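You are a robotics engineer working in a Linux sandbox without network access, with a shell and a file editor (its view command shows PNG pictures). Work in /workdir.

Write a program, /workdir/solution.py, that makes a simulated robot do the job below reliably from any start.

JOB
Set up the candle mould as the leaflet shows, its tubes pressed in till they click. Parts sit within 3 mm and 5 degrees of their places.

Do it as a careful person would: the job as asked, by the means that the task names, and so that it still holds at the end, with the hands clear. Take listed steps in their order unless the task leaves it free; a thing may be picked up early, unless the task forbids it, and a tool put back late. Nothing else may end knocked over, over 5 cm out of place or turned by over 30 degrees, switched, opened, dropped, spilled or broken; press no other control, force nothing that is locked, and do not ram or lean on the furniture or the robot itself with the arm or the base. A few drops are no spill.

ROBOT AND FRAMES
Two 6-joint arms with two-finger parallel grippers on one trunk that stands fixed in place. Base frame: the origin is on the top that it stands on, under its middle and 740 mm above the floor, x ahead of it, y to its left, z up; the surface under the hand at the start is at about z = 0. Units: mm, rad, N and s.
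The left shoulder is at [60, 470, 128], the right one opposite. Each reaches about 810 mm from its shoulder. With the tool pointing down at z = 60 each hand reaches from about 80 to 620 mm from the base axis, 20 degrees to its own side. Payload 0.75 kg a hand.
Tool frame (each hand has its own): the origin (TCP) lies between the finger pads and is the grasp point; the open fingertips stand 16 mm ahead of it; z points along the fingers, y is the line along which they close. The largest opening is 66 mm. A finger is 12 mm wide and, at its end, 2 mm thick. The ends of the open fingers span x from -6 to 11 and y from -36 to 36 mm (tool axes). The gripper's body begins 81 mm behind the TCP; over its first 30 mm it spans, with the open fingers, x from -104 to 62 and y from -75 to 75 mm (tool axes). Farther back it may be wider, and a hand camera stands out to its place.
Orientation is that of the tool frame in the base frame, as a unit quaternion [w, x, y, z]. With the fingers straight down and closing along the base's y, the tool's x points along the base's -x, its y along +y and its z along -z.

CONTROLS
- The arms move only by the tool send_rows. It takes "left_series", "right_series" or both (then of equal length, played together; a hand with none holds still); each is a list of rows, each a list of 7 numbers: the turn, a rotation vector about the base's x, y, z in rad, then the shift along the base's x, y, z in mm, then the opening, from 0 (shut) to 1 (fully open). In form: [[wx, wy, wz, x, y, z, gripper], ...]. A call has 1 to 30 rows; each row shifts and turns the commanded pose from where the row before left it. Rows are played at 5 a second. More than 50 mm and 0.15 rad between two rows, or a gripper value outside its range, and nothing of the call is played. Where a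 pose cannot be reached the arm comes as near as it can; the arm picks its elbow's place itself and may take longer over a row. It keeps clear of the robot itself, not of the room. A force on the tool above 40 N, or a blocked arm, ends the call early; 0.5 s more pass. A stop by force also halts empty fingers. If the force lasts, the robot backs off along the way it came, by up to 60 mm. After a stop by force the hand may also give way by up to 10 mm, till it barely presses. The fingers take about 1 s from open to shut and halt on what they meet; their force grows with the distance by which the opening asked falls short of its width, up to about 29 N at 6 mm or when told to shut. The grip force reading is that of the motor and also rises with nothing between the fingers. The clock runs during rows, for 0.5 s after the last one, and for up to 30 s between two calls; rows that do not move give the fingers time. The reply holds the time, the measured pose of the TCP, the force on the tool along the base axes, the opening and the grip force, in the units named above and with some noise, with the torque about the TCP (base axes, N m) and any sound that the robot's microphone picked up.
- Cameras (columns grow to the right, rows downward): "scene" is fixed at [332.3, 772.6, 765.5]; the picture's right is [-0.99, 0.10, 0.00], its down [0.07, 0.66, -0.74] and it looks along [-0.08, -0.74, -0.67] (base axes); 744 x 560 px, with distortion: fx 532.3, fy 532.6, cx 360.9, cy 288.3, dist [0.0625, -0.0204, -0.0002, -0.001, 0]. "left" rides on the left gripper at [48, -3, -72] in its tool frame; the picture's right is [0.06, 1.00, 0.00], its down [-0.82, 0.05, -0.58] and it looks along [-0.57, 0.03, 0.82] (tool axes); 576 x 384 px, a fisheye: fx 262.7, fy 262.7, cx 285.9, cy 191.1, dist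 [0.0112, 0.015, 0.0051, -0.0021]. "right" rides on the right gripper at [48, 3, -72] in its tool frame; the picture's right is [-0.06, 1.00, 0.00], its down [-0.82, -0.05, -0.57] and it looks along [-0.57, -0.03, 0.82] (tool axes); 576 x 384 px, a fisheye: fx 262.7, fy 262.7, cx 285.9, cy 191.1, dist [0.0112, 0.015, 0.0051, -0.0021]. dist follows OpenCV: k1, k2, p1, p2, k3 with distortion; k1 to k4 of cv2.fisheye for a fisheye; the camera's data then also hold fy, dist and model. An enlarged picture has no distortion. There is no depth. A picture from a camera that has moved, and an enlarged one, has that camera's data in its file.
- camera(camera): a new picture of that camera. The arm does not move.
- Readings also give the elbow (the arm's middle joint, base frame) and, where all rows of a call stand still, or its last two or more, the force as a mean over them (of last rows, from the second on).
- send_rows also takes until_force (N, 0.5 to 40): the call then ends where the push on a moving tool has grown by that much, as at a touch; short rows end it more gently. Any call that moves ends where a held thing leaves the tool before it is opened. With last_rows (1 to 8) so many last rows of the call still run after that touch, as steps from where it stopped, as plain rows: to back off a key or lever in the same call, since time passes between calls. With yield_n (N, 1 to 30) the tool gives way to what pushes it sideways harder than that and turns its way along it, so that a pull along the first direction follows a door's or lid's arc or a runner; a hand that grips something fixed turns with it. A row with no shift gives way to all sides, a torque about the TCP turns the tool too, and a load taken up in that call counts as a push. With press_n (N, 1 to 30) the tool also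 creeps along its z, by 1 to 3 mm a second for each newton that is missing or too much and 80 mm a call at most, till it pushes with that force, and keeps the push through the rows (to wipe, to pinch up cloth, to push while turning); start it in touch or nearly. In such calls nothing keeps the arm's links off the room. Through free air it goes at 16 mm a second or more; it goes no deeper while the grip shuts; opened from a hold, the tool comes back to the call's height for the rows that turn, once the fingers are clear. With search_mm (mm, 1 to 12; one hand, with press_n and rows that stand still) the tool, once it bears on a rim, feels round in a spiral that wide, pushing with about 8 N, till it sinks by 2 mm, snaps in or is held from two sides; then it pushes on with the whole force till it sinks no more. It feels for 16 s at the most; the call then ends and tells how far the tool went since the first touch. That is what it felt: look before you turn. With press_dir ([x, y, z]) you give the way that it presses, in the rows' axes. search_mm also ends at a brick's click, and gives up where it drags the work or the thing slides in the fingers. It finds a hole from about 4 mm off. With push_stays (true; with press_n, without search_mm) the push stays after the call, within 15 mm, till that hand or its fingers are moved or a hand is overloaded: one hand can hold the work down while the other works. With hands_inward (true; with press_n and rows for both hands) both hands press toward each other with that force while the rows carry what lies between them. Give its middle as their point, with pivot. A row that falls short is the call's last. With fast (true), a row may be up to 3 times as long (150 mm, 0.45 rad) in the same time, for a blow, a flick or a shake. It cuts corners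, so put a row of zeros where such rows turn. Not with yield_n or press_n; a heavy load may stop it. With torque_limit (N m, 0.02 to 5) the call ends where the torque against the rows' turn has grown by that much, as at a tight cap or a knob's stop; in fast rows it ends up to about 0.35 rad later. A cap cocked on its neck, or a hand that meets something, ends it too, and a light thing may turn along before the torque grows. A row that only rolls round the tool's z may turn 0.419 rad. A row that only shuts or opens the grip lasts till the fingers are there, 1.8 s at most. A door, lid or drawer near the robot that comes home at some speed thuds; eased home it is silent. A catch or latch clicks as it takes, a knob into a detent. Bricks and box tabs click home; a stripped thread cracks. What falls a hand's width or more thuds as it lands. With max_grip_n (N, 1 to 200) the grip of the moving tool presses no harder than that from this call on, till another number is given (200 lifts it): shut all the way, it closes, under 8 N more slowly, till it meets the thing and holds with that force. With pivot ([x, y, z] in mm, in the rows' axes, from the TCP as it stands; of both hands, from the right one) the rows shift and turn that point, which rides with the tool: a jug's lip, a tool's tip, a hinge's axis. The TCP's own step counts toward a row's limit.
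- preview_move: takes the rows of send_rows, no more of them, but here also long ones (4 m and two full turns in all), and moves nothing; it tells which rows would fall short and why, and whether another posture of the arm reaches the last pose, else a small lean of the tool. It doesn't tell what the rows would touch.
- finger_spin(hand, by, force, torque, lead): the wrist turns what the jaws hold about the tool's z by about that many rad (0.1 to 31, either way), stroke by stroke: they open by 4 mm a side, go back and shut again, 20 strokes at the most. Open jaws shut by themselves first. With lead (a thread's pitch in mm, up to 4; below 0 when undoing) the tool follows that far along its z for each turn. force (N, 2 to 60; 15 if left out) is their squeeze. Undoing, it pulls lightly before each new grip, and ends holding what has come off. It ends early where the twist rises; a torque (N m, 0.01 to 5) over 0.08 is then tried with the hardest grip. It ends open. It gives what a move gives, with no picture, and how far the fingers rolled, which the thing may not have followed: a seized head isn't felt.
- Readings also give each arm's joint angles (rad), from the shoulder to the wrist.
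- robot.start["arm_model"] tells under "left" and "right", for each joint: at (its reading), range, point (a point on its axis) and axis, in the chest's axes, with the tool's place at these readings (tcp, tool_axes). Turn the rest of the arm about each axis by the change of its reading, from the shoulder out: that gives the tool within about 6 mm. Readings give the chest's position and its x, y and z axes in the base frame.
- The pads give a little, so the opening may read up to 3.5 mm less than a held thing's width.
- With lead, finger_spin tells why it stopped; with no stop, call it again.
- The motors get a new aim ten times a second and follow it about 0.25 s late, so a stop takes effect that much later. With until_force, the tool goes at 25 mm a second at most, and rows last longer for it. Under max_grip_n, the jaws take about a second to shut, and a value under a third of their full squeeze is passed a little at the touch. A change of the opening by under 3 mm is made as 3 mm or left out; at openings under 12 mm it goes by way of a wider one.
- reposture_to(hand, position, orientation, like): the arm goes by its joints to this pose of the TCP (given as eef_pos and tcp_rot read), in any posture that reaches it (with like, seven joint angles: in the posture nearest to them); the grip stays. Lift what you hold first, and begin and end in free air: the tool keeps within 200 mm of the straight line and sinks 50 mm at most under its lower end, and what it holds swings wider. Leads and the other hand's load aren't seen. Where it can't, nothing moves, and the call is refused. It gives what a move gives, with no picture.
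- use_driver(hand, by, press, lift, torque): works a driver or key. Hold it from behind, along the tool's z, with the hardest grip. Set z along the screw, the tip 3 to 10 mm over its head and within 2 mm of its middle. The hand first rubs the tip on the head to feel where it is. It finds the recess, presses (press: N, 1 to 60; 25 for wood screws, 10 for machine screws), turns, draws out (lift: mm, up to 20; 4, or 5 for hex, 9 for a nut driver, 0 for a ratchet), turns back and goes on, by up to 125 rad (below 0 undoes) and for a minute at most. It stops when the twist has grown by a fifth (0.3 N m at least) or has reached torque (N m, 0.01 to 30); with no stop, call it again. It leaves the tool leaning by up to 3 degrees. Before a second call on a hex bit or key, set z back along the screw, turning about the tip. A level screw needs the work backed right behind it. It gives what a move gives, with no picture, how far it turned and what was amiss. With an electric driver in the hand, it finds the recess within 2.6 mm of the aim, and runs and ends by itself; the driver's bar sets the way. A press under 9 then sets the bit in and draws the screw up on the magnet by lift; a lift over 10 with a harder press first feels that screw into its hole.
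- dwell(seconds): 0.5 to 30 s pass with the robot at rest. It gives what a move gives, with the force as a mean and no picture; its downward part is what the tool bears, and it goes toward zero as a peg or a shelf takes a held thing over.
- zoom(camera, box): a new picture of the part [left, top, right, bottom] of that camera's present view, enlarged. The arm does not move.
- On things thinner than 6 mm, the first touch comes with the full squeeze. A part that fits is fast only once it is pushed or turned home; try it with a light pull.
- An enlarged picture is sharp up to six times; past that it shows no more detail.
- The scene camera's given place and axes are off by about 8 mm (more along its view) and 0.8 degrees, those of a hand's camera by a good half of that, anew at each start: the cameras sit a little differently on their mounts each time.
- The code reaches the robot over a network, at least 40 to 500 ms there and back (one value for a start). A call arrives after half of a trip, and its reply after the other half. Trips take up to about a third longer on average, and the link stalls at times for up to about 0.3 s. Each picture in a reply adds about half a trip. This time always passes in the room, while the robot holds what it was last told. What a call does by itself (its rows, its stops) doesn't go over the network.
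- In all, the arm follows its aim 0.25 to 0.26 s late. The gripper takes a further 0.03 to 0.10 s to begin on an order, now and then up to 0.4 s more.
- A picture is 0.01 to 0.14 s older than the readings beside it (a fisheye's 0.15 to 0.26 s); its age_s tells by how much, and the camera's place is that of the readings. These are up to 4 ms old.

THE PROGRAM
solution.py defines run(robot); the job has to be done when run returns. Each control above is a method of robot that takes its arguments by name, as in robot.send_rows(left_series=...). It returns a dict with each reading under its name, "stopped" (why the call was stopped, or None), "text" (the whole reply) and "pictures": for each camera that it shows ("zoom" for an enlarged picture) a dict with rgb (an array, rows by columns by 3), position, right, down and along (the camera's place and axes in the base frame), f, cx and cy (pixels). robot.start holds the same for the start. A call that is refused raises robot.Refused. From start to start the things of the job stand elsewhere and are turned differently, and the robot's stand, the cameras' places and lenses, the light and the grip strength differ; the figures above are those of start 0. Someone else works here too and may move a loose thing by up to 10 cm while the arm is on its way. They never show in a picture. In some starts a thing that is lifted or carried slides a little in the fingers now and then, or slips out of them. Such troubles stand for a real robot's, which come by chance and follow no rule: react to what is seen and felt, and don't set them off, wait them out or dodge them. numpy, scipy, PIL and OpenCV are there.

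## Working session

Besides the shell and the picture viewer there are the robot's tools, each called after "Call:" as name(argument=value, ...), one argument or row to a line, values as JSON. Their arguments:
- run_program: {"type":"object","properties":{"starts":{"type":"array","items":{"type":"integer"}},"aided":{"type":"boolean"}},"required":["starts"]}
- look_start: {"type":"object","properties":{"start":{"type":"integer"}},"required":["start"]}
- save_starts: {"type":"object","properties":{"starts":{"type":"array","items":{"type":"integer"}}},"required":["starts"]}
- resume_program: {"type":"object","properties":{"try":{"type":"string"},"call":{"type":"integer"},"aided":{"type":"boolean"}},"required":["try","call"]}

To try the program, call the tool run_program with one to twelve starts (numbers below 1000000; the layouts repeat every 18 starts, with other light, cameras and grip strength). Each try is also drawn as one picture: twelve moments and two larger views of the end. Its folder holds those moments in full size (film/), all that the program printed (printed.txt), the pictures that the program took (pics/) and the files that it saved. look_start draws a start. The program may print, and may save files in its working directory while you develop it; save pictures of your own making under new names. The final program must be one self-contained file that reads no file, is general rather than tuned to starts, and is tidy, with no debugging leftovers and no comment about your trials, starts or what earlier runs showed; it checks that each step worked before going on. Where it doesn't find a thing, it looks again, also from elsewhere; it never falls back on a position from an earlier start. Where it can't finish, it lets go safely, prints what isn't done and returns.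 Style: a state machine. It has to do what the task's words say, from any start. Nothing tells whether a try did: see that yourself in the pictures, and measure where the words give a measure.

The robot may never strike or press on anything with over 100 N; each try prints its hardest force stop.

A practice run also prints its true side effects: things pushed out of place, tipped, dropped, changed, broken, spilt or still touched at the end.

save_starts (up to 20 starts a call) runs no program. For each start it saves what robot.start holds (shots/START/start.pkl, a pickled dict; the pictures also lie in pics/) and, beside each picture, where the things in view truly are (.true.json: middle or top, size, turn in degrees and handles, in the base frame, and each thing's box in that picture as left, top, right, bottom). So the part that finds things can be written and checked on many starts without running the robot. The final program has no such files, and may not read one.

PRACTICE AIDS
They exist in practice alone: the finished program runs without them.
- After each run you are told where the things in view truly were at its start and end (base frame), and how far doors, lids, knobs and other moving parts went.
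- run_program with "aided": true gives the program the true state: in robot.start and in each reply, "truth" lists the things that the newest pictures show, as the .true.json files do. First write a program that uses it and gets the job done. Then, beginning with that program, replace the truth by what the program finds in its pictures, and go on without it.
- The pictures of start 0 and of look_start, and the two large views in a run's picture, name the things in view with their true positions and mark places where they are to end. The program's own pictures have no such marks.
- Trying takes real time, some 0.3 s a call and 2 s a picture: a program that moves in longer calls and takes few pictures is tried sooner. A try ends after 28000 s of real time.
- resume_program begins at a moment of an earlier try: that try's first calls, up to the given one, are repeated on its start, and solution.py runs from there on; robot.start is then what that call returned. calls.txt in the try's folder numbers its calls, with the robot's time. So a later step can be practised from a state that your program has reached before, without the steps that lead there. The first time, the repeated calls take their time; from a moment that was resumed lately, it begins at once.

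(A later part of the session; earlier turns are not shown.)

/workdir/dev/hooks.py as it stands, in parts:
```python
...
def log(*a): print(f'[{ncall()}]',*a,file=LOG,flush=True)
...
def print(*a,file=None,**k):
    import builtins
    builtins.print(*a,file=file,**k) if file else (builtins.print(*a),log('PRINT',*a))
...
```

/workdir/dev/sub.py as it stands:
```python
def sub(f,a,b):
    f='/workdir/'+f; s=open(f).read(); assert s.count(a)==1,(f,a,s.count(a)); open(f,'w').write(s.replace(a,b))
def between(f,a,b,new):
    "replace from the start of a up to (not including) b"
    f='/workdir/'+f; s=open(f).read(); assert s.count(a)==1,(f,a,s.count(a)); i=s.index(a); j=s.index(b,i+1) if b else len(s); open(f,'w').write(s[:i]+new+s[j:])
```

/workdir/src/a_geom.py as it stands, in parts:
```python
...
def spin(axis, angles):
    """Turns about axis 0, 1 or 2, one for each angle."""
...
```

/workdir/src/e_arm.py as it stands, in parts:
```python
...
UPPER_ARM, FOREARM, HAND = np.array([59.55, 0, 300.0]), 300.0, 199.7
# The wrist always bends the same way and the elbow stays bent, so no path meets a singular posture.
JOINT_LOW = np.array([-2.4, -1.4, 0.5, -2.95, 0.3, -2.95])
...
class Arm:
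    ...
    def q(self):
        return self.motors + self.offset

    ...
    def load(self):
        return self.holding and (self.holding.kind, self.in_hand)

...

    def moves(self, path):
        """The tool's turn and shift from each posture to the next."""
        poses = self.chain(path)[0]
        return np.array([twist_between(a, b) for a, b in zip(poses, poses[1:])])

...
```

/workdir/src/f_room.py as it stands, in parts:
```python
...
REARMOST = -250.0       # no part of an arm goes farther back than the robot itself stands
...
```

```bash
cd /workdir && python3 - <<'E'
import pickle,numpy as np
np.set_printoptions(precision=2,suppress=True,linewidth=170)
L=pickle.load(open('runs/037_start148/log.pkl','rb'))
for i in range(147,150):
    n,k,r=L[i]
    print(i,n,{a:(len(b) if hasattr(b,'__len__') else b) for a,b in k.items()})
    print(r['text'][:1200]); 
    if i==148: print(np.array(list(k.values())[0]))
E
```

```text
147 send_rows {'right_series': 27}
clock: 381.3
left_eef_pos: [327.8, 450.4, 331.6]
left_tcp_rot: [0.246, 0.019, 0.969, 0.009]
left_wrist_force: [0.0, -0.2, 0.9]
left_wrist_torque: [-0.01, -0.05, 0.0]
left_opening: 66.0
left_grip_force: 0.1
left_joint angles: [0.124, -0.567, 0.0, 1.819, -0.068, 1.4, 0.079]
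left_elbow: [-50.2, 484.0, 412.9]
right_eef_pos: [137.0, -332.3, 569.6]
right_tcp_rot: [-0.562, 0.69, -0.453, -0.052]
right_wrist_force: [0.6, -1.6, 2.3]
right_wrist_torque: [0.07, -0.11, 0.0]
right_opening: 40.2
right_grip_force: 0.1
right_joint angles: [1.204, -0.801, 0.0, 1.306, -0.113, 1.442, -0.84]
right_elbow: [-1.9, -632.1, 380.1]
right joints allow a turn about the tool's z of: [3.84, -2.094]
chest position: [0.1, -0.1, 128.0]
chest axes: [[1.0, 0.0, 0.0], [0.0, 1.0, 0.0], [0.0, 0.0, 1.0]]
148 send_rows {'right_series': 26}
clock: 383.0
left_eef_pos: [327.8, 450.4, 331.6]
left_tcp_rot: [0.246, 0.019, 0.969, 0.009]
left_wrist_force: [0.5, 0.6, 0.5]
left_wrist_torque: [0.01, -0.01, -0.02]
left_opening: 66.0
left_grip_force: 0.0
left_joint angles: [0.124, -0.567, 0.0, 1.819, -0.068, 1.4, 0.079]
left_elbow: [-50.2, 484.0, 412.9]
right_eef_pos: [166.2, -330.4, 539.2]
right_tcp_rot: [-0.518, 0.638, -0.569, -0.041]
right_wrist_force: [0.9, -0.6, 2.6]
right_wrist_torque: [0.01, -0.03, 0.07]
right_opening: 40.2
right_grip_force: 0.0
right_joint angles: [0.948, -0.784, 0.0, 1.377, -0.024, 1.457, -0.749]
right_elbow: [-39.0, -608.0, 383.0]
right hand out of reach, approached as far as the arm can: row 4 (row 4: the arm can't take that pose from this posture; short by 13.0 mm and 0.087 rad)
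right joints allow a turn about the tool's z of: [4.363, -2.618]
chest position: [0.1, -0.1, 128.0]
chest axes: [[1.0, 0.0, 0.0], [0.0, 1.0, 0.0], [0.0, 0.0, 1.0]]
[[ -0.01   0.05  -0.07   9.18   1.77  -9.18   0.6 ]
 [ -0.01   0.05  -0.07   9.44   0.87  -9.28   0.6 ]
 [ -0.01   0.05  -0.07   9.61  -0.03  -9.39   0.6 ]
 [ -0.     0.05  -0.07   9.7   -0.94  -9.47   0.6 ]
 [ -0.     0.05  -0.07   9.71  -1.85  -9.56   0.6 ]
 [  0.     0.05  -0.07   9.63  -2.76  -9.62   0.6 ]
 [  0.     0.05  -0.08   9.47  -3.64  -9.68   0.6 ]
 [  0.     0.05  -0.08   9.22  -4.51  -9.72   0.6 ]
 [  0.01   0.05  -0.08   8.92  -5.33  -9.77   0.6 ]
 [  0.01   0.05  -0.08   8.52  -6.14  -9.79   0.6 ]
 [  0.01   0.05  -0.08   8.13  -6.84  -9.87   0.6 ]
 [  0.01   0.05  -0.08   7.6   -7.57  -9.87   0.6 ]
 [  0.01   0.04  -0.08   7.01  -8.24  -9.86   0.6 ]
 [  0.01   0.04  -0.08   6.36  -8.85  -9.84   0.6 ]
 [  0.01   0.04  -0.09   5.67  -9.4   -9.81   0.6 ]
 [  0.02   0.04  -0.09   4.93  -9.88  -9.77   0.6 ]
 [  0.02   0.04  -0.09   4.15 -10.29  -9.72   0.6 ]
 [  0.02   0.04  -0.09   3.34 -10.62  -9.65   0.6 ]
 [  0.02   0.04  -0.09   2.51 -10.88  -9.58   0.6 ]
 [  0.02   0.04  -0.09   1.66 -11.07  -9.5    0.6 ]
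 [  0.01   0.02  -0.06  18.82  -5.86 -21.54   0.6 ]
 [  0.    -0.    -0.    16.27   0.93 -16.71   0.6 ]
 [  0.    -0.    -0.     6.31   0.31  -7.11   0.6 ]
 [  0.     0.     0.     0.     0.     0.     0.6 ]
 [  0.     0.     0.     0.     0.     0.     0.6 ]
 [ -0.    -0.01   0.01  -0.34   0.89   3.1    0.6 ]]
149 send_rows {'right_series': 3}
clock: 385.1
left_eef_pos: [327.8, 450.4, 331.6]
left_tcp_rot: [0.246, 0.019, 0.969, 0.009]
left_wrist_force: [0.7, -0.9, -0.1]
left_mean force: [0.09, 0.08, -0.16]
left_wrist_torque: [0.06, 0.0, 0.03]
left_opening: 66.0
left_grip_force: 0.0
left_joint angles: [0.124, -0.567, 0.0, 1.819, -0.068, 1.4, 0.079]
left_elbow: [-50.2, 484.0, 412.9]
right_eef_pos: [167.5, -329.5, 536.8]
right_tcp_rot: [-0.512, 0.64, -0.572, -0.039]
right_wrist_force: [0.0, -0.6, -4.8]
right_mean force: [-0.18, -0.44, -3.96]
right_wrist_torque: [0.06, -0.12, 0.08]
right_opening: 66.0
right_grip_force: 0.0
right_joint angles: [0.951, -0.777, 0.0, 1.375, -0.03, 1.466, -0.747]
right_elbow: [-38.1, -607.0, 384.1]
right joints allow a turn about the tool's z of: [4.363, -2.793]
chest position: [0.1, -0.1, 128.0]
chest axes: [[1.0, 0.0, 0.0], [0.0, 1.0, 0.0], [0.0, 0.0, 1.0]]
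```

```bash
cd /workdir && cat src/f_room.py
```

```text
# ------------------------------------------------------------------ keeping clear

TALLEST, SAFE_HEIGHT = 265.0, 160.0     # of anything on the table, and of the loose parts
REARMOST = -250.0       # no part of an arm goes farther back than the robot itself stands
TABLE_TRUST = 8.0       # the fingers may come this much nearer to the table than to anything on it


def shortened(way, clear):
    """The corners of a way, after its start, that cannot be skipped."""
    here = 0
    while here < len(way) - 1:
        here = next(k for k in range(len(way) - 1, here, -1) if k == here + 1 or clear(way[here], way[k]))
        yield way[here]


class Room:
    """What stands on the table, and ways for an arm between it."""

    def __init__(self, rig):
        self.rig, self.things, self.table = rig, [], None
        self.mirages = []   # what seemed to be a thing from afar and was none
        self.fixed = [(MAST, np.eye(4))] + [(ARM_FOOT, pose(a.shoulder * (1, 1, 0))) for a in rig.arms]
        self.random = np.random.default_rng(0)

    def all(self, kind):
        return [thing for thing in self.things if thing.kind == kind]

    def one(self, kind):
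        return next(iter(self.all(kind)), None)

    def scenery(self, *without):
        return [(thing.shape, thing.T) for thing in self.things if thing not in without]

    def over_table(self, points):
        return (points[..., :2] @ self.table[:, :2].T + self.table[:, 2]).max(-1) < -10

    def overlaps(self, thing):
        """Would the thing stand inside another? Only pins stand in their block."""
        centre, radius = thing.shape.bounds()
        points = apply(thing.T, np.vstack([centre, centre + 0.8 * (thing.shape.points[::5] - centre)]))
        others = [t for t in self.things if {t.kind, thing.kind} != {"pin", "pin block"}]
        return any(shape.distance(apply(inv(T), points)).min() < -1.5 or np.linalg.norm(
            apply(T, shape.bounds()[0]) - points[0]) < 15 for shape, T in self.fixed + [(t.shape, t.T) for t in others])

    def is_mirage(self, thing):
        return any(other.kind == thing.kind and np.linalg.norm(other.middle - thing.middle) < 20
                   for other in self.mirages)

    def is_free(self, thing, T, margin=-3.0):
        """Is there room for a part at that pose, between the loose things or, with a margin, all things?"""
        balls = PART_BALLS[thing.kind]
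        others = [(t.shape, t.T) for t in self.things if t is not thing and (
            margin > 0 or t.slot is None and t.kind in PART_BALLS)]
        return all(shape.room_for(apply(inv(place) @ T, balls[:, :3]), balls[:, 3]) > margin
                   for shape, place in self.fixed + others)

    def clearance(self, arm, q, gap=None, load=None, handled=None, gone=None, floor=0.0, other_arm=True):
        """The least room (mm) around the arm in each posture.

        load: a part's kind and pose in the hand. handled: a thing that the fingers may touch.
        gone: a thing that will have been taken away by then.
        """
        q = np.asarray(q)
        out = np.full(q.shape[:-1], -np.inf)
        valid = ~np.isnan(q).any(-1)
        if not valid.any():
            return out
        centres, radii = arm.balls(q[valid], gap)
        links, link_radii = centres[:, -12:], radii[-12:]
        centres, radii = centres[:, :-5], radii[:-5]
        if load:
            balls = PART_BALLS[load[0]]
            carried = apply(arm.chain(q[valid])[0] @ load[1], balls[:, :3])
            centres, radii = np.concatenate([carried, centres], 1), np.r_[balls[:, 3], radii]
        bulky = radii > 12.5
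        above = centres[..., 2] - radii - np.broadcast_to(floor, valid.shape)[valid][:, None]
        above += np.where(bulky, 0, np.clip(4 * above, 0, TABLE_TRUST))
        room = np.minimum(above.min(1), (links[..., 0] - link_radii).min(1) - REARMOST)
        for shape, T in self.fixed + self.scenery(arm.holding, handled, gone):
            room = np.minimum(room, shape.room_for(apply(inv(T), centres), radii))
        if handled:
            room = np.minimum(room, handled.shape.room_for(apply(inv(handled.T), centres[:, bulky]), radii[bulky]))
        bulky[-9:] = False
        room = np.minimum(room, 22 + ball_gaps(centres[:, bulky], radii[bulky], links[:, :7], link_radii[:7]))
        room = np.minimum(room, ball_gaps(centres[:, :-7], radii[:-7], links[:, 7:], link_radii[7:]))
        if other_arm:
            other = self.rig.other(arm)
            room = np.minimum(room, ball_gaps(centres, radii, *other.balls(other.q)) - 20)
        out[valid] = room
        return out

    def route(self, arm, goal, margin, floor, thorough):
        """Corners of a clear way in joint space, or None. Near its ends it may be as tight as they are."""
        load, ends = arm.load, np.array([arm.q, goal])
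        end_places = arm.chain(ends)[0][:, :3, 3]
        end_room = self.clearance(arm, ends, load=load)
        end_height = self.clearance(arm, ends, load=load, floor=floor)

        def clear(a, b):
            q = np.linspace(a, b, int(np.abs(b - a).max() / 0.035) + 3)
            apart = arm.chain(q)[0][:, None, :3, 3] - end_places
            need = np.minimum(margin, (end_room - 2 + 0.2 * np.linalg.norm(apart, axis=-1)).min(1))
            height = np.minimum(0, (end_height - 3 + 0.6 * np.linalg.norm(apart[..., :2], axis=-1)).min(1))
            return (self.clearance(arm, q, load=load, floor=floor + height - need) >= need).all()

        def raised(q):
            tool = arm.chain(q)[0]
            inward = unit((arm.shoulder - tool[:3, 3]) * (1, 1, 0))
            lifts = [Z * up + inward * back for up in (40, 90, 150, 220) for back in (0, 40, 90)]
            found = arm.solve(shifted(tool, np.array(lifts)))
            return [q] + [p for p in found[~np.isnan(found).any(1)] if clear(q, p)]

        if clear(*ends):
            return [goal]
        starts, goals = raised(ends[0]), raised(goal)
        ways = [[a, b] for a in starts for b in goals]
        for _ in range(80):
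            a, b = (side[self.random.integers(len(side))] for side in (starts, goals))
            via = (a + b) / 2 + self.random.normal((0, -0.4, 0, 0, 0, 0), (0.3, 0.3, 0.3, 0.6, 0.4, 0.6))
            ways.append([a, np.clip(via, JOINT_LOW, JOINT_HIGH), b])
        weights = np.array([3, 3, 2, 1, 1, 0.5])
        ways.sort(key=lambda way: np.linalg.norm(np.diff([ends[0], *way, goal], axis=0) * weights, axis=1).sum())
        for way in ways:
            if all(clear(a, b) for a, b in zip(way, way[1:])):
                return [*way, goal]
        return self.grope(arm, ends, clear) if thorough else None

    def grope(self, arm, ends, clear):
        """Grow ways out of both ends by small random moves of the tool, till two of them can be joined."""
        trees = [[end] for end in ends[:, None].tolist()]
        for attempt in range(1500):
            own, other = trees[attempt % 2], trees[1 - attempt % 2]
            way = own[int(len(own) * self.random.random() ** 0.5)]
            move = self.random.normal((0, 0, 0, 0, 0, 20), (0.25, 0.25, 0.25, 40, 40, 30))
            q = arm.solve(twisted(arm.chain(way[-1])[0], move))
            if not np.isnan(q).any() and clear(np.array(way[-1]), q):
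                own.append([*way, q])
                rest = min(other, key=lambda rest: np.abs(rest[-1] - q).sum())
                if clear(q, np.array(rest[-1])):
                    way = np.array(own[-1] + rest[::-1])
                    return list(shortened(way[::-1] if attempt % 2 else way, clear))
        return None

    def go(self, arm, goal, floor=None):
        """Travel above the height of loose things where that can be done: they may have been moved."""
        if np.isnan(goal).any():
            raise Stopped("the arm cannot reach that pose")
        floor = floor or (SAFE_HEIGHT if self.things else TALLEST)
        for margin, lower, thorough in ((25, 0, False), (12, 0, False), (15, 60, False), (8, 110, False), (8, 140, True)):
            corners = self.route(arm, goal, margin, floor - lower, thorough)
            if corners:
                return self.rig.travel(arm, corners, 36 if margin > 10 else 12)
        raise Stopped("there is no clear way")

    def viewpoints(self, arm, eye, target, floor=0.0):
        """Postures that put the hand's camera at the eye, looking at the target."""
        camera = pose(eye, turn_onto(-Z, np.subtract(target, eye)) @ spin(0, np.pi))
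        q = arm.solve(camera @ pose(turn=spin(2, np.arange(0, 360, 10) * DEG)) @ inv(arm.mount))
        return q[self.clearance(arm, q, floor=floor, other_arm=False) > 10]
```

```bash
cd /workdir && python3 - <<'E'
import pickle,numpy as np,glob
for f in sorted(glob.glob('runs/03[5-7]_start*/log.pkl')):
    try: L=pickle.load(open(f,'rb'))
    except Exception as e: print(f,e); continue
    out=[]
    for i,(n,k,r) in enumerate(L):
        if 'left_joint angles' in r:
            for s in('left','right'):
                j=r[s+'_joint angles']; rad=59.55*np.cos(j[1])+300*np.sin(j[1])+300*np.sin(j[1]+j[3])
                out.append((round(rad),i,s))
    out.sort(); print(f.split('/')[1],out[:1],len([o for o in out if o[0]<80]),[i for i,(n,k,r) in enumerate(L) if 'out of reach' in r.get('text','')])
E
```

```text
035_start127 [(95, 28, 'right')] 0 []
035_start132 [(93, 29, 'right')] 0 []
035_start133 [(94, 28, 'right')] 0 []
035_start136 [(24, 174, 'left')] 1 []
035_start138 [(91, 7, 'left')] 0 []
035_start145 [(95, 28, 'right')] 0 []
036_start135 [(96, 7, 'left')] 0 []
036_start137 [(84, 6, 'left')] 0 []
036_start139 [(94, 30, 'right')] 0 []
036_start140 [(88, 6, 'left')] 0 []
036_start141 [(89, 7, 'left')] 0 []
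036_start144 [(96, 28, 'right')] 0 []
036_start147 [(100, 7, 'left')] 0 []
037_start134 [(91, 7, 'left')] 0 []
037_start142 [(97, 27, 'right')] 0 []
037_start143 [(85, 6, 'left')] 0 []
037_start146 [(86, 29, 'right')] 0 []
037_start148 [(-29, 147, 'right')] 3 [148]
037_start149 [(97, 7, 'left')] 0 []
037_start150 [(87, 29, 'right')] 0 []
037_start151 [(86, 28, 'right')] 0 []
037_start152 [(101, 29, 'right')] 0 []
037_start153 [(89, 7, 'left')] 0 []
```

```bash
cd /workdir && cat src/a_geom.py src/b_shape.py
```

```text
import itertools
from contextlib import suppress
from dataclasses import dataclass, replace

import cv2
import numpy as np
from scipy.optimize import least_squares
from scipy.spatial import ConvexHull
from scipy.spatial.transform import Rotation

X, Y, Z = np.eye(3)
DEG = np.pi / 180


# ------------------------------------------------------------------ poses (4 x 4 matrices, mm)

def unit(v):
    v = np.asarray(v, float)
    return v / np.maximum(np.linalg.norm(v, axis=-1, keepdims=True), 1e-12)


def wrap(angle):
    return (angle + np.pi) % (2 * np.pi) - np.pi


def rot(vector):
    return cv2.Rodrigues(np.asarray(vector, float))[0]


def rotvec(matrix):
    return Rotation.from_matrix(matrix[:3, :3]).as_rotvec()


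def spin(axis, angles):
    """Turns about axis 0, 1 or 2, one for each angle."""
    angles = np.asarray(angles, float)
    i, j = (axis + 1) % 3, (axis + 2) % 3
    out = np.zeros(angles.shape + (3, 3))
    out[..., axis, axis] = 1
    out[..., i, i] = out[..., j, j] = np.cos(angles)
    out[..., j, i] = np.sin(angles)
    out[..., i, j] = -out[..., j, i]
    return out


def pose(place=(0, 0, 0), turn=None):
    place, turn = np.asarray(place, float), np.eye(3) if turn is None else turn
    out = np.zeros(np.broadcast_shapes(place.shape[:-1], turn.shape[:-2]) + (4, 4))
    out[..., :3, :3], out[..., :3, 3], out[..., 3, 3] = turn, place, 1
    return out


def flat_pose(x, y, yaw, z=0.0):
    return pose((x, y, z), rot(Z * yaw))


def inv(T):
    return pose(-T[:3, :3].T @ T[:3, 3], T[:3, :3].T)


def apply(T, points):
    points = np.asarray(points, float) @ np.swapaxes(T[..., :3, :3], -1, -2)
    return points + (T[:3, 3] if T.ndim == 2 else T[..., None, :3, 3])


def shifted(T, shift):
    return pose(T[..., :3, 3] + shift, T[..., :3, :3])


def twisted(T, twist):
    """T turned about its own origin and shifted, both along the outer axes."""
    return pose(T[:3, 3] + twist[3:], rot(twist[:3]) @ T[:3, :3])


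def twist_between(A, B):
    return np.r_[rotvec(B[:3, :3] @ A[:3, :3].T), B[:3, 3] - A[:3, 3]]


def yaw_of(v):
    return np.arctan2(v[1], v[0])


def angle_between(a, b):
    return np.arccos(np.clip(unit(a) @ unit(b), -1, 1))


def turn_onto(a, b):
    return rot(unit(np.cross(a, b)) * angle_between(a, b))


def slides(*directions):
    """Ways in which a pose may be off, as twists of one standard deviation."""
    return np.array([np.r_[0, 0, 0, d] for d in directions], float)


def turns(T, pivot, *axes):
    return np.array([np.r_[a, np.cross(a, T[:3, 3] - pivot)] for a in axes], float)


# ------------------------------------------------------------------ shapes

@dataclass
class Solid:
    """An upright box or cylinder, with round holes (x, y, radius) right through it."""
    lo: np.ndarray
    hi: np.ndarray
    round: bool = False
    holes: tuple = ()

    def blocks(self, points, eye):
        """Which of the points does it hide from the eye?"""
        lo, hi = self.lo + 0.2, self.hi - 0.2
        way = eye - points
        way = np.where(np.abs(way) < 1e-9, 1e-9, way)
        a, b = (lo - points) / way, (hi - points) / way
        enter = np.maximum(np.minimum(a, b).max(1), 0)
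        leave = np.minimum(np.maximum(a, b).min(1), 1)

        def through(x, y, radius):
            p, d = points[:, :2] - (x, y), way[:, :2]
            dd = (d * d).sum(1)
            middle = -(p * d).sum(1) / dd
            half = middle ** 2 - ((p * p).sum(1) - radius ** 2) / dd
            half = np.where(half > 0, np.sqrt(np.abs(half)), -1)
            return middle - half, middle + half

        if self.round:
            a, b = through(*(lo + hi)[:2] / 2, (hi[0] - lo[0]) / 2)
            enter, leave = np.maximum(enter, a), np.minimum(leave, b)
        hidden = leave > enter
        for x, y, radius in self.holes:
            a, b = through(x, y, radius + 0.2)
            hidden &= ~((a <= enter) & (b >= leave))
        return hidden

    def distance(self, points):
        gap = np.abs(points - (self.lo + self.hi) / 2) - (self.hi - self.lo) / 2
        if self.round:
            side = np.linalg.norm(points[..., :2] - (self.lo + self.hi)[:2] / 2, axis=-1)
            gap = np.stack([side - (self.hi[0] - self.lo[0]) / 2, gap[..., 2]], -1)
        return np.linalg.norm(np.maximum(gap, 0), axis=-1) + np.minimum(gap.max(-1), 0)


class Hull:
    """The convex solid around some points."""

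    def __init__(self, corners):
        self.planes = np.unique(ConvexHull(corners).equations.round(6), axis=0)
        self.lo, self.hi = np.min(corners, 0), np.max(corners, 0)

    def blocks(self, points, eye):
        height = points @ self.planes[:, :3].T + self.planes[:, 3] + 0.2
        slope = (eye - points) @ self.planes[:, :3].T
        meet = -height / np.where(np.abs(slope) < 1e-9, 1e-9, slope)
        enter = np.where(slope < -1e-9, meet, 0).max(1, initial=0)
        return np.where(slope < -1e-9, 1, meet).min(1, initial=1) > enter

    def distance(self, points):
        return (points @ self.planes[:, :3].T + self.planes[:, 3]).max(-1)


class Shape:
    """A rigid thing: solids that hide and collide, and the edges that a picture shows of it."""

    def __init__(self, step=3.0):
        self.step, self.solids, self.barrels = step, [], []
        self.points, self.tangents = np.zeros((0, 3)), np.zeros((0, 3))

    def _edge(self, points, tangents):
        self.points = np.vstack([self.points, points])
        self.tangents = np.vstack([self.tangents, np.broadcast_to(tangents, points.shape)])
        return self

    def line(self, *corners):
        for a, b in zip(np.array(corners[:-1], float), np.array(corners[1:], float)):
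            n = max(2, int(np.linalg.norm(b - a) / self.step))
            self._edge(a + np.outer((np.arange(n) + 0.5) / n, b - a), unit(b - a))
        return self

    def circle(self, x, radius, z, count=None):
        count = count or max(14, int(2 * np.pi * radius / (0.8 * self.step)))
        a = np.arange(count) * 2 * np.pi / count
        c, s = np.cos(a), np.sin(a)
        return self._edge(np.c_[x + radius * c, radius * s, z + 0 * a], np.c_[-s, c, 0 * a])

    def rectangle(self, x0, x1, y0, y1, z):
        return self.line((x0, y0, z), (x1, y0, z), (x1, y1, z), (x0, y1, z), (x0, y0, z))

    def box(self, xs, ys, zs, holes=(), edges="top foot posts"):
        lo, hi = np.sort(np.array([xs, ys, zs], float)).T
        self.solids.append(Solid(lo, hi, False, holes))
        for name, z in (("top", hi[2]), ("foot", lo[2])):
            if name in edges:
                self.rectangle(lo[0], hi[0], lo[1], hi[1], z)
        if "posts" in edges:
            for x, y in itertools.product(xs, ys):
                self.line((x, y, lo[2]), (x, y, hi[2]))
        return self

    def cylinder(self, x, radius, zs, bore=None, edges="top foot sides"):
        holes = ((x, 0, bore),) if bore else ()
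        self.solids.append(Solid(np.array([x - radius, -radius, zs[0]]),
                                 np.array([x + radius, radius, zs[1]]), True, holes))
        for name, z in (("top", zs[1]), ("foot", zs[0])):
            if name in edges:
                self.circle(x, radius, z)
        if "sides" in edges:
            self.barrels.append((x, radius, zs))
        return self

    def hull(self, corners):
        self.solids.append(Hull(corners))
        return self

    def joined(self, *placed):
        """A new shape: this one with others set into it, each given as (shape, shift)."""
        out = Shape(self.step)
        for shape, shift in ((self, (0, 0, 0)), *placed):
            x, y, z = shift = np.array(shift, float)
            out._edge(shape.points + shift, shape.tangents)
            out.barrels += [(bx + x, r, (z0 + z, z1 + z)) for bx, r, (z0, z1) in shape.barrels]
            out.solids += [Solid(s.lo + shift, s.hi + shift, s.round,
                                 tuple((hx + x, hy + y, r) for hx, hy, r in s.holes))
                           for s in shape.solids]
        return out

    def outline(self, eye):
        """Edge points and their directions, with the barrels' sides as seen from the eye."""
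        points, tangents = [self.points], [self.tangents]
        for x, radius, (z0, z1) in self.barrels:
            out = eye[:2] - (x, 0)
            if np.linalg.norm(out) < radius * 1.05:
                continue
            n = max(2, int((z1 - z0) / self.step))
            z = z0 + (np.arange(n) + 0.5) / n * (z1 - z0)
            for side in (-1, 1):
                a = yaw_of(out) + side * np.arccos(radius / np.linalg.norm(out))
                points.append(np.c_[0 * z + x + radius * np.cos(a), 0 * z + radius * np.sin(a), z])
                tangents.append(np.tile(Z, (n, 1)))
        return np.vstack(points), np.vstack(tangents)

    def bounds(self):
        """The centre and radius of a ball around it."""
        lo, hi = np.min([s.lo for s in self.solids], 0), np.max([s.hi for s in self.solids], 0)
        return (lo + hi) / 2, np.linalg.norm(hi - lo) / 2

    def blocks(self, points, eye):
        hidden = np.zeros(len(points), bool)
        for solid in self.solids:
            hidden |= solid.blocks(points, eye)
        return hidden

    def distance(self, points):
        return np.min([solid.distance(points) for solid in self.solids], axis=0)

    def room_for(self, centres, radii, far=60.0):
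        """For each row of balls, the least gap between it and the shape, up to far."""
        middle, reach = self.bounds()
        near = np.linalg.norm(centres - middle, axis=-1) - radii < reach + far
        gaps = np.full(near.shape, far)
        gaps[near] = self.distance(centres[near]) - np.broadcast_to(radii, near.shape)[near]
        return np.minimum(gaps.min(-1), far)
```

```bash
cd /workdir && python3 - <<'E'
import sys; sys.path.insert(0,'dev')
from sub import sub
sub('src/e_arm.py','''    def moves(self, path):''','''    def reach(self, q):
        """How far the wrist stands out from the first joint's axis; on that axis the arm is singular."""
        return (spin(1, q[..., 1]) @ UPPER_ARM)[..., 0] + FOREARM * np.sin(q[..., 1] + q[..., 2])

    def moves(self, path):''')
sub('src/e_arm.py','''# The wrist always bends the same way and the elbow stays bent, so no path meets a singular posture.''','''# The wrist always bends the same way and the elbow stays bent, so neither becomes singular.''')
sub('src/f_room.py','''        room = np.minimum(above.min(1), (links[..., 0] - link_radii).min(1) - REARMOST)
''','''        room = np.min([above.min(1), (links[..., 0] - link_radii).min(1) - REARMOST, arm.reach(q[valid]) - 20], 0)
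''')
E
awk 'length>120{print FILENAME":"FNR": "length}' src/*.py; cat src/c_parts.py src/d_view.py
```

```text
src/f_room.py:151: 122
src/g_find.py:31: 124
src/g_find.py:110: 122
src/h_calib.py:54: 122
src/j_scout.py:21: 121


# ------------------------------------------------------------------ the mould and its surroundings

SLOTS = (-60.0, 0.0, 60.0)      # sockets and holes, along the x of the base, pan, bar and blocks
SOCKET_FLOOR, SOCKET_RIM = 20.0, 35.7
TUBE_LENGTH, FLANGE_TOP = 120.0, 114.0
SADDLE_FLOOR, SADDLE_TOP = 14.8, 24.5
BAR_HEIGHT = 17.7
PIN_SHAFT, PIN_LENGTH = 130.0, 148.0
PIN_BLOCK_TOP, PIN_IN_BLOCK = 50.0, 5.5
ROUND = ("tube", "pin")


def both(a):
    return -a, a


def base_shape():
    shape = Shape().box(both(104.7), both(42.1), (0, 18.2), edges="top")
    shape.rectangle(*both(104.9), *both(41.9), 1.1)
    shape.box(both(125), both(10), (0, 4), edges="")
    for x in SLOTS:
        shape.cylinder(x, 17.9, (SOCKET_FLOOR, SOCKET_RIM), bore=13.15)
        shape.circle(x, 14.7, SOCKET_RIM).circle(x, 13.15, SOCKET_RIM - 1.9)
    return shape


def tube_shape():
    shape = Shape(2.5).cylinder(0, 12.95, (1.6, 110), edges="foot sides").cylinder(0, 16.45, (110, FLANGE_TOP))
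    shape.cylinder(0, 13, (FLANGE_TOP, TUBE_LENGTH - 1), bore=10, edges="")
    return shape.circle(0, 11.96, TUBE_LENGTH).circle(0, 10.05, TUBE_LENGTH)


def pan_shape():
    shape = Shape(2.5).box(both(94.6), both(26.55), (0, 1.2), [(x, 0, 13.7) for x in SLOTS], "foot")
    shape.box(both(94.6), both(26.55), (0.8, 4.8), [(x, 0, 15) for x in SLOTS], "")
    for x in SLOTS:
        shape.circle(x, 13.7, 1).circle(x, 15, 4.8)
    for k in (-1, 1):
        shape.box(both(93.6), (24.1 * k, 26.55 * k), (0, 15.7), edges="top")
        shape.box((91.15 * k, 94.7 * k), both(24), (0, 22.5), edges="")
        shape.box((79.6 * k, 91.15 * k), both(13.1), (3, SADDLE_FLOOR), edges="")
        for x, y, z in ((79.6, 8.4, SADDLE_FLOOR), (91.15, 24, 22.5), (94.7, 24, SADDLE_TOP)):
            shape.line((x * k, -y, z), (x * k, y, z))
        for j in (-1, 1):
            shape.box((79.6 * k, 91.15 * k), (8.45 * j, 13.1 * j), (3, 22.5), edges="")
            for y, z in ((8.45, 22.5), (10.5, SADDLE_TOP), (13.05, SADDLE_TOP)):
                shape.line((79.6 * k, y * j, z), (91.15 * k, y * j, z))
    return shape


def bar_shape():
    shape = Shape(2.5).box(both(90.5), both(8.05), (0, BAR_HEIGHT), [(x, 0, 4.4) for x in SLOTS])
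    shape.box(both(90), both(7.5), (2.1, BAR_HEIGHT - 2.1), [(x, 0, 2.4) for x in SLOTS], "")
    for x in SLOTS:
        for radius, z in ((4.4, 0), (2.4, 2.1), (2.4, BAR_HEIGHT - 2.1), (4.4, BAR_HEIGHT)):
            shape.circle(x, radius, z)
    return shape


def pin_shape():
    shape = Shape(2.0).cylinder(0, 1.9, (2.5, PIN_SHAFT), edges="foot sides")
    shape.cylinder(0, 7.8, (PIN_SHAFT, PIN_LENGTH - 3), edges="sides")
    return shape.circle(0, 7.8, PIN_SHAFT, 48).circle(0, 5.9, PIN_LENGTH, 36)


def block_shape(length, height, hole):
    shape = Shape().box(both(length / 2), both(25), (0, height))
    for x in SLOTS:
        shape.circle(x, hole, height)
    return shape


def leaflet_shape():
    side = ((-96.5, 0), (56.5, 265), (96.5, 0))
    shape = Shape(8).hull([(x, y, z) for x in both(210) for y, z in side])
    return shape.line(*[(x, *side[k]) for x, k in ((-210, 0), (210, 0), (210, 1), (-210, 1), (-210, 0))])


def finger_shape(gap):
    """Both fingers in the tool's axes, with the edges that the hand's own camera sees."""
    shape = Shape(1.0)
    sections = ((15.5, -1.5, 8.3, 0, 1.6), (-12, -11.6, 13.7, 2.7, 14), (-30, -18.2, 21, 4.5, 23),
                (-48, -25, 28, 6.3, 26), (-72, -18, 20, 7, 26))
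    for k in (-1, 1):
        def at(x, y, z):
            return x, k * (gap / 2 + y), z
        shape.line(at(8.32, -0.06, 15.5), at(-1.55, -0.06, 15.5), at(-16.39, 4.06, -25))
        shape.line(at(8.32, 1.58, 15.5), at(13.67, 13.94, -12))
        shape.hull([at(x, y, z) for z, x0, x1, y0, y1 in sections for x in (x0, x1) for y in (y0, y1)])
    return shape.box((-20, 20), both(75), (-96, -72), edges="")


def hand_balls(gap):
    """Balls (x, y, z, radius) that fill the gripper, in the tool's axes; the bulky parts padded."""
    finger = [(x, y, z, r) for z, xs, y, r in (
        (14.7, (-0.8, 7.5), 0.9, 0.9), (8, (-2.3, 7.6), 2.8, 2.2), (0, (-3.6, 7.6), 5, 3.7),
        (-10, (-5.5, 8), 7.8, 5.5), (-22, (-8, 10), 11.5, 8), (-38, (-13, 1, 16), 14.5, 12),
        (-58, (-10, 10), 15, 14)) for x in xs]
    body = [(x, y, -84, 18) for x in (-8, 8) for y in range(-63, 64, 21)]
    body += [(30, 0, -80, 13), (48, 0, -79, 18), (-15, 0, -112, 35), (-50, 0, -120, 22),
             (-88, 8, -112, 32), (-88, -8, -112, 32)]
    return np.array([(x, k * (gap / 2 + y), z, r) for k in (-1, 1) for x, y, z, r in finger] + body)


def ball_row(a, b, radius, count):
    return np.c_[np.linspace(a, b, count), np.full(count, radius)]


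SHAPES = {"base": base_shape(), "tube": tube_shape(), "pan": pan_shape(), "bar": bar_shape(),
          "pin": pin_shape(), "tube block": block_shape(180, 22, 14),
          "pin block": block_shape(170, PIN_BLOCK_TOP, 3.3), "leaflet": leaflet_shape()}
SHAPES["stand"] = SHAPES["base"].joined(*[(SHAPES["tube"], (x, 0, SOCKET_FLOOR)) for x in SLOTS])
PART_BALLS = {
    "tube": np.vstack([ball_row((0, 0, 10), (0, 0, 95), 14, 7), [(0, 0, 108, 18)]]),
    "pan": np.vstack([ball_row((-84, y, 12), (84, y, 12), 15, 9) for y in both(14)]),
    "bar": ball_row((-83, 0, 9), (83, 0, 9), 11, 13),
    "pin": np.vstack([ball_row((0, 0, 3), (0, 0, 125), 5, 14), [(0, 0, 139, 11)]])}
# How each thing can lie on the table, seen from a frame under its middle with x along it.
LYING_TUBE = pose((-60, 0, 12.95), spin(1, 88.2 * DEG))
RESTS = {kind: [np.eye(4)] for kind in SHAPES}
RESTS["tube"] = [LYING_TUBE, flat_pose(0, 0, np.pi) @ LYING_TUBE]
RESTS["pin"] = [pose((-74, 0, 1.9), spin(1, 87.4 * DEG))]
RESTS["pan"].append(pose(Z * SADDLE_TOP, spin(0, np.pi)))
RESTS["bar"].append(pose((0, BAR_HEIGHT / 2, 8.05), spin(0, np.pi / 2)))


def rings(*sections):
    """Points on level circles, each given as (x, z, radius)."""
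    return [(x + r * np.cos(a), r * np.sin(a), z) for x, z, r in sections for a in np.arange(12) * np.pi / 6]


# The robot's own body, with the margin that it keeps around it.
MAST = Shape().cylinder(0, 50, (0, 46), edges="").cylinder(0, 38, (0, 90), edges="").hull(
    rings((3, 60, 24), (-42, 200, 33), (-170, 600, 33)))
ARM_FOOT = Shape().hull(rings((0, 0, 118), (0, 100, 110), (0, 150, 85))).box((-190, 0), both(55), (0, 75), edges="")


@dataclass(eq=False)
class Thing:
    kind: str
    T: np.ndarray
    slot: float = None      # where along the base it has been set in; None while it is loose
    sure: bool = False      # has a close look told which way round it lies?
    pressed: int = 0        # of a tube: the number of the last press that should have sent it home

    @property
    def shape(self):
        return SHAPES[self.kind]

    @property
    def upright(self):
        return self.T[2, 2] > 0.9

    @property
    def middle(self):
        return apply(self.T, Z * {"tube": TUBE_LENGTH / 2, "pin": PIN_LENGTH - 9}.get(self.kind, BAR_HEIGHT / 2))


def strays(kind, A, B, eye=None):
    """How far a part's ends lie apart between two poses; of a part in its place, those that an eye sees."""
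    ends = np.outer((0, 1) if eye is None else (1,), Z * TUBE_LENGTH if kind == "tube" else Z * PIN_LENGTH)
    ends = ends if kind in ROUND else np.outer((-1, 1), X * 80)
    off = apply(A, ends) - apply(B, ends)
    if eye is not None:     # an eye tells distances far less well than directions
        rays = apply(A, ends) - eye
        off -= 0.6 * rays * ((off * rays).sum(1) / (rays * rays).sum(1))[:, None]
    return np.linalg.norm(off, axis=1).max()


# ------------------------------------------------------------------ pictures

def lens_project(lens, points):
    """Pixels of points that are given in the camera's axes."""
    x, y, z = np.moveaxis(np.asarray(points, float), -1, 0)
    if lens.get("model") == "fisheye":
        r = np.hypot(x, y) + 1e-9
        t = np.arctan2(r, z)
        scale = t * np.polyval(np.r_[lens["dist"][::-1], 1], t * t) / r
    else:
        scale = 1 / np.maximum(z, 1e-3)
        if "dist" in lens:
            r2 = np.minimum((x * x + y * y) * scale ** 2, 1.5)
            scale = scale * (1 + r2 * (lens["dist"][0] + r2 * lens["dist"][1]))
    return np.stack([lens["f"] * x * scale + lens["cx"],
                     lens.get("fy", lens["f"]) * y * scale + lens["cy"]], -1)


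def lens_rays(lens, pixels):
    """Unit vectors, in a hand camera's axes, toward what the pixels show."""
    flat = (pixels - (lens["cx"], lens["cy"])) / lens["f"]
    if lens.get("model") != "fisheye":
        return unit(np.c_[flat, np.ones(len(flat))])
    t = np.linspace(0, 1.5, 60)
    t = np.interp(np.linalg.norm(flat, axis=1), t * np.polyval(np.r_[lens["dist"][::-1], 1], t * t), t)
    return np.c_[unit(flat) * np.sin(t)[:, None], np.cos(t)]


def camera_pose(picture):
    u, _, v = np.linalg.svd(np.array([picture[k] for k in ("right", "down", "along")], float).T)
    return pose(picture["position"], u @ v)


def sample(image, pixels, border=0):
    pixels = np.asarray(pixels, np.float32)
    if not pixels.size:
        return np.zeros(pixels.shape[:-1] + image.shape[2:], image.dtype)
    grid = pixels if pixels.ndim == 3 else pixels.reshape(1, -1, 2)
    out = cv2.remap(image, grid, None, cv2.INTER_LINEAR, borderValue=border)
    return out.reshape(pixels.shape[:-1] + image.shape[2:])


class View:
    """A picture, the best guess at its camera's pose, and the edges in it."""
    BINS = 8

    def __init__(self, picture, T=None):
        self.lens, self.rgb = picture, np.ascontiguousarray(picture["rgb"])
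        self.T = camera_pose(picture) if T is None else T
        self._tensor = self._chamfer = self.free = self.colours = None

    def lighten(self):
        """Drop the large maps of edges, which are worked out on demand."""
        self._tensor = self._chamfer = None

    @property
    def eye(self):
        return self.T[:3, 3]

    def project(self, points):
        return lens_project(self.lens, apply(inv(self.T), points))

    def shows(self, points):
        uv = self.project(points)
        inside = ((uv > 3) & (uv < np.array(self.rgb.shape[1::-1]) - 4)).all(-1)
        return inside & ((np.asarray(points) - self.eye) @ self.T[:3, 2] > 5)

    @property
    def tensor(self):
        """Colour gradients as (xx, xy, yy), in units of the weakest step that counts as an edge."""
        if self._tensor is None:
            image = np.sqrt(cv2.GaussianBlur(self.rgb.astype(np.float32), (0, 0), 1.0) + 12)
            grey = image.mean(2, keepdims=True)
            image = grey + 2.2 * cv2.GaussianBlur(image - grey, (0, 0), 0.7)
            gx, gy = (cv2.Sobel(image, -1, *d, ksize=3) / 8 for d in ((1, 0), (0, 1)))
            tensor = np.dstack([(a * b).sum(2) for a, b in ((gx, gx), (gx, gy), (gy, gy))])
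            grain = np.median(tensor[..., 0] + tensor[..., 2])
            self._tensor = tensor / max(3.5 * grain, 0.045 ** 2)
        return self._tensor

    @property
    def chamfer(self):
        """For each direction, how far every pixel is from an edge that faces that way."""
        if self._chamfer is None:
            xx, xy, yy = np.moveaxis(self.tensor, 2, 0)
            facing = np.arctan2(2 * xy, xx - yy) / 2
            strength = 100 * np.sqrt(np.minimum(xx + yy, 9e4))
            gx, gy = ((strength * f(facing)).astype(np.int16) for f in (np.cos, np.sin))
            edges = cv2.Canny(gx, gy, 110, 220, L2gradient=True) > 0
            maps = []
            for k in range(self.BINS):
                near = np.abs(wrap(2 * (facing - k * np.pi / self.BINS))) < 1.8 * np.pi / self.BINS
                maps.append(cv2.distanceTransform((~(edges & near)).astype(np.uint8), cv2.DIST_L2, 3))
            self._chamfer = np.array(maps)
        return self._chamfer

    def edges_across(self, pixels, normals, reach, keep=5):
        """The offsets and weights of the clearest edges on each pixel's normal."""
        offsets = np.arange(-reach - 1, reach + 2)
        along = normals[:, ::-1] * (1, -1)
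        line = pixels[:, None] + offsets[:, None] * normals[:, None]
        tensor = sum(sample(self.tensor, line + k * along[:, None]) for k in (-1.5, 0, 1.5)) / 3

        def power(n):
            return (tensor * np.c_[n[:, 0] ** 2, 2 * n[:, 0] * n[:, 1], n[:, 1] ** 2][:, None]).sum(2)

        profile = np.sqrt(np.maximum(power(normals) - 2 * power(along), 0))
        a, b, c = profile[:, :-2], profile[:, 1:-1], profile[:, 2:]
        peak = np.where((b > a) & (b >= c) & (b > 0.7), b, 0)
        where = offsets[1:-1] + np.clip((a - c) / np.minimum(2 * (a - 2 * b + c), -1e-6), -0.5, 0.5)
        best = np.argsort(-peak, 1)[:, :keep]
        peak, where = np.take_along_axis(peak, best, 1), np.take_along_axis(where, best, 1)
        return where, peak / (peak + 2.0)


# ------------------------------------------------------------------ fitting a shape to edges

@dataclass
class Fit:
    T: np.ndarray
    score: float = 0.0      # the share of the visible outline that lies on edges
    count: int = 0          # outline points in view
    merit: float = -np.inf
    cov: np.ndarray = None  # of the twist

    @property
    def evidence(self):
        """Grows with the edges that it explains, and shrinks with those that it claims in vain."""
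        return self.count * max(self.merit - 0.2, -1)

    def good(self, score=0.6, count=40):
        return self.score >= score and self.count >= count


class Outline:
    """The visible edge points of a shape in one view, and how they move with its pose."""

    def __init__(self, view, shape, T, others=()):
        points, tangents = shape.outline(apply(inv(T), view.eye))
        keep = view.shows(apply(T, points))
        points, tangents = points[keep], tangents[keep] @ T[:3, :3].T
        points = apply(T, points)
        for other, place in ((shape, T), *others):
            back = inv(place)
            keep = ~other.blocks(apply(back, points), apply(back, view.eye))
            points, tangents = points[keep], tangents[keep]
        keep = np.abs((unit(points - view.eye) * tangents).sum(1)) < 0.995
        self.view, self.points, tangents = view, points[keep], tangents[keep]
        self.pixels = view.project(self.points)
        self.normals = unit(view.project(self.points + 0.1 * tangents) - self.pixels)[:, ::-1] * (1, -1)
        arms = self.points - T[:3, 3]
        moves = [np.cross(axis, arms) for axis in (X, Y, Z)] + [X, Y, Z]
        steps = [1e-4] * 3 + [1e-2] * 3
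        self.motion = np.stack([(view.project(self.points + move * h) - self.pixels) / h
                                for move, h in zip(moves, steps)], -1)
        self.across = np.einsum("ni,nik->nk", self.normals, self.motion)


def search_starts(outline, ways, wanted):
    """Try a grid over the ways that the pose may be off; give the best distinct matches."""
    pick = np.linspace(0, len(outline.pixels) - 1, min(len(outline.pixels), 160)).astype(int)
    motion = outline.motion[pick] @ ways.T
    _, spread, axes = np.linalg.svd(motion.reshape(-1, len(ways)), full_matrices=False)
    spread = spread / np.sqrt(len(pick))
    step = 3.0
    while np.prod(2 * np.round(2.6 * spread / step) + 1) > 16000:
        step *= 1.12
    halves = np.round(2.6 * spread / step).astype(int)
    grid = np.stack(np.meshgrid(*[np.arange(-n, n + 1) for n in halves], indexing="ij"), -1)
    grid = grid.reshape(-1, len(spread))
    guesses = (grid * step / np.maximum(spread, 1e-6)) @ axes
    keep = (guesses ** 2).sum(1) < 3.3 ** 2
    grid, guesses = grid[keep], guesses[keep]
    chamfer = outline.view.chamfer
    uv = (np.float32(guesses) @ np.float32(motion).reshape(-1, len(ways)).T).reshape(len(guesses), -1, 2)
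    uv += outline.pixels[pick] + 0.5
    uv = np.clip(uv, 0, np.float32(chamfer.shape[:0:-1]) - 1, out=uv).astype(np.int16)
    facing = np.round(yaw_of(outline.normals[pick].T) / np.pi * View.BINS).astype(int) % View.BINS
    near = np.maximum(1 - chamfer[facing, uv[..., 1], uv[..., 0]] / (1.3 * step + 1), 0)
    merit = near.mean(1) - 0.004 * (guesses ** 2).sum(1)
    starts = []
    while len(starts) < wanted and merit.max() > 0.1:
        best = merit.argmax()
        starts.append(guesses[best])
        merit[np.abs(grid - grid[best]).max(1) <= 1] = 0
    return starts, step


def rough_match(view, shape, T, others, blur=14.0):
    """How much nearer the outline lies to edges of its direction than to those across it."""
    outline = Outline(view, shape, T, others)
    u, v = (outline.pixels + 0.5).astype(int).T
    facing = np.round(yaw_of(outline.normals.T) / np.pi * View.BINS).astype(int)
    along, across = (np.exp(-view.chamfer[k % View.BINS, v, u] / blur) for k in (facing, facing + View.BINS // 2))
    return (along - 0.5 * across).sum() / (len(u) + 60)


def refine(views, shape, T0, ways, z, blur):
    """Pull the outline onto the edges. views: pairs of a view and what else stands in it."""
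    for blur in (blur, max(1.6, blur / 2), 1.1, 0.9):
        T = twisted(T0, z @ ways)
        outlines = [Outline(view, shape, T, others) for view, others in views]
        outlines = [o for o in outlines if len(o.pixels)]
        if sum(len(o.pixels) for o in outlines) < 12:
            return Fit(T)
        found = [o.view.edges_across(o.pixels, o.normals, int(2.5 * blur + 3)) for o in outlines]
        where, weight = (np.vstack(part) for part in zip(*found))
        J = np.vstack([o.across for o in outlines]) @ ways.T
        step = np.zeros(len(ways))
        for width in np.geomspace(blur, max(0.9, blur / 2), 5):
            off = where - (J @ step)[:, None]
            belief = weight * np.exp(-off ** 2 / (2 * width ** 2))
            share = belief / (belief.sum(1, keepdims=True) + 0.12)
            trust = 0.35 / width ** 2
            info = J.T @ (J * (trust * share.sum(1))[:, None]) + np.eye(len(ways))
            step += np.linalg.solve(info, trust * J.T @ (share * off).sum(1) - z - step)
        z = z + step
    off = np.abs(where - (J @ step)[:, None])
    hits = ((off < 1.5) & (weight > 0.3)).any(1)
    merit = (weight * np.exp(-off ** 2 / 3)).max(1).sum() / (len(hits) + 25) - 0.003 * z @ z
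    return Fit(twisted(T0, z @ ways), hits.mean(), len(hits), merit, ways.T @ np.linalg.inv(info) @ ways)


def fit_shape(views, shape, T0, ways, tries=4):
    """The pose near T0 at which the shape's outline best matches the views."""
    outline = max((Outline(view, shape, T0, others) for view, others in views),
                  key=lambda o: len(o.pixels))
    if len(outline.pixels) < 12:
        return Fit(T0)
    starts, step = search_starts(outline, ways, tries)
    fits = [refine(views, shape, T0, ways, z, max(2.5, 0.9 * step)) for z in starts]
    return max(fits, key=lambda fit: fit.merit, default=Fit(T0))
```

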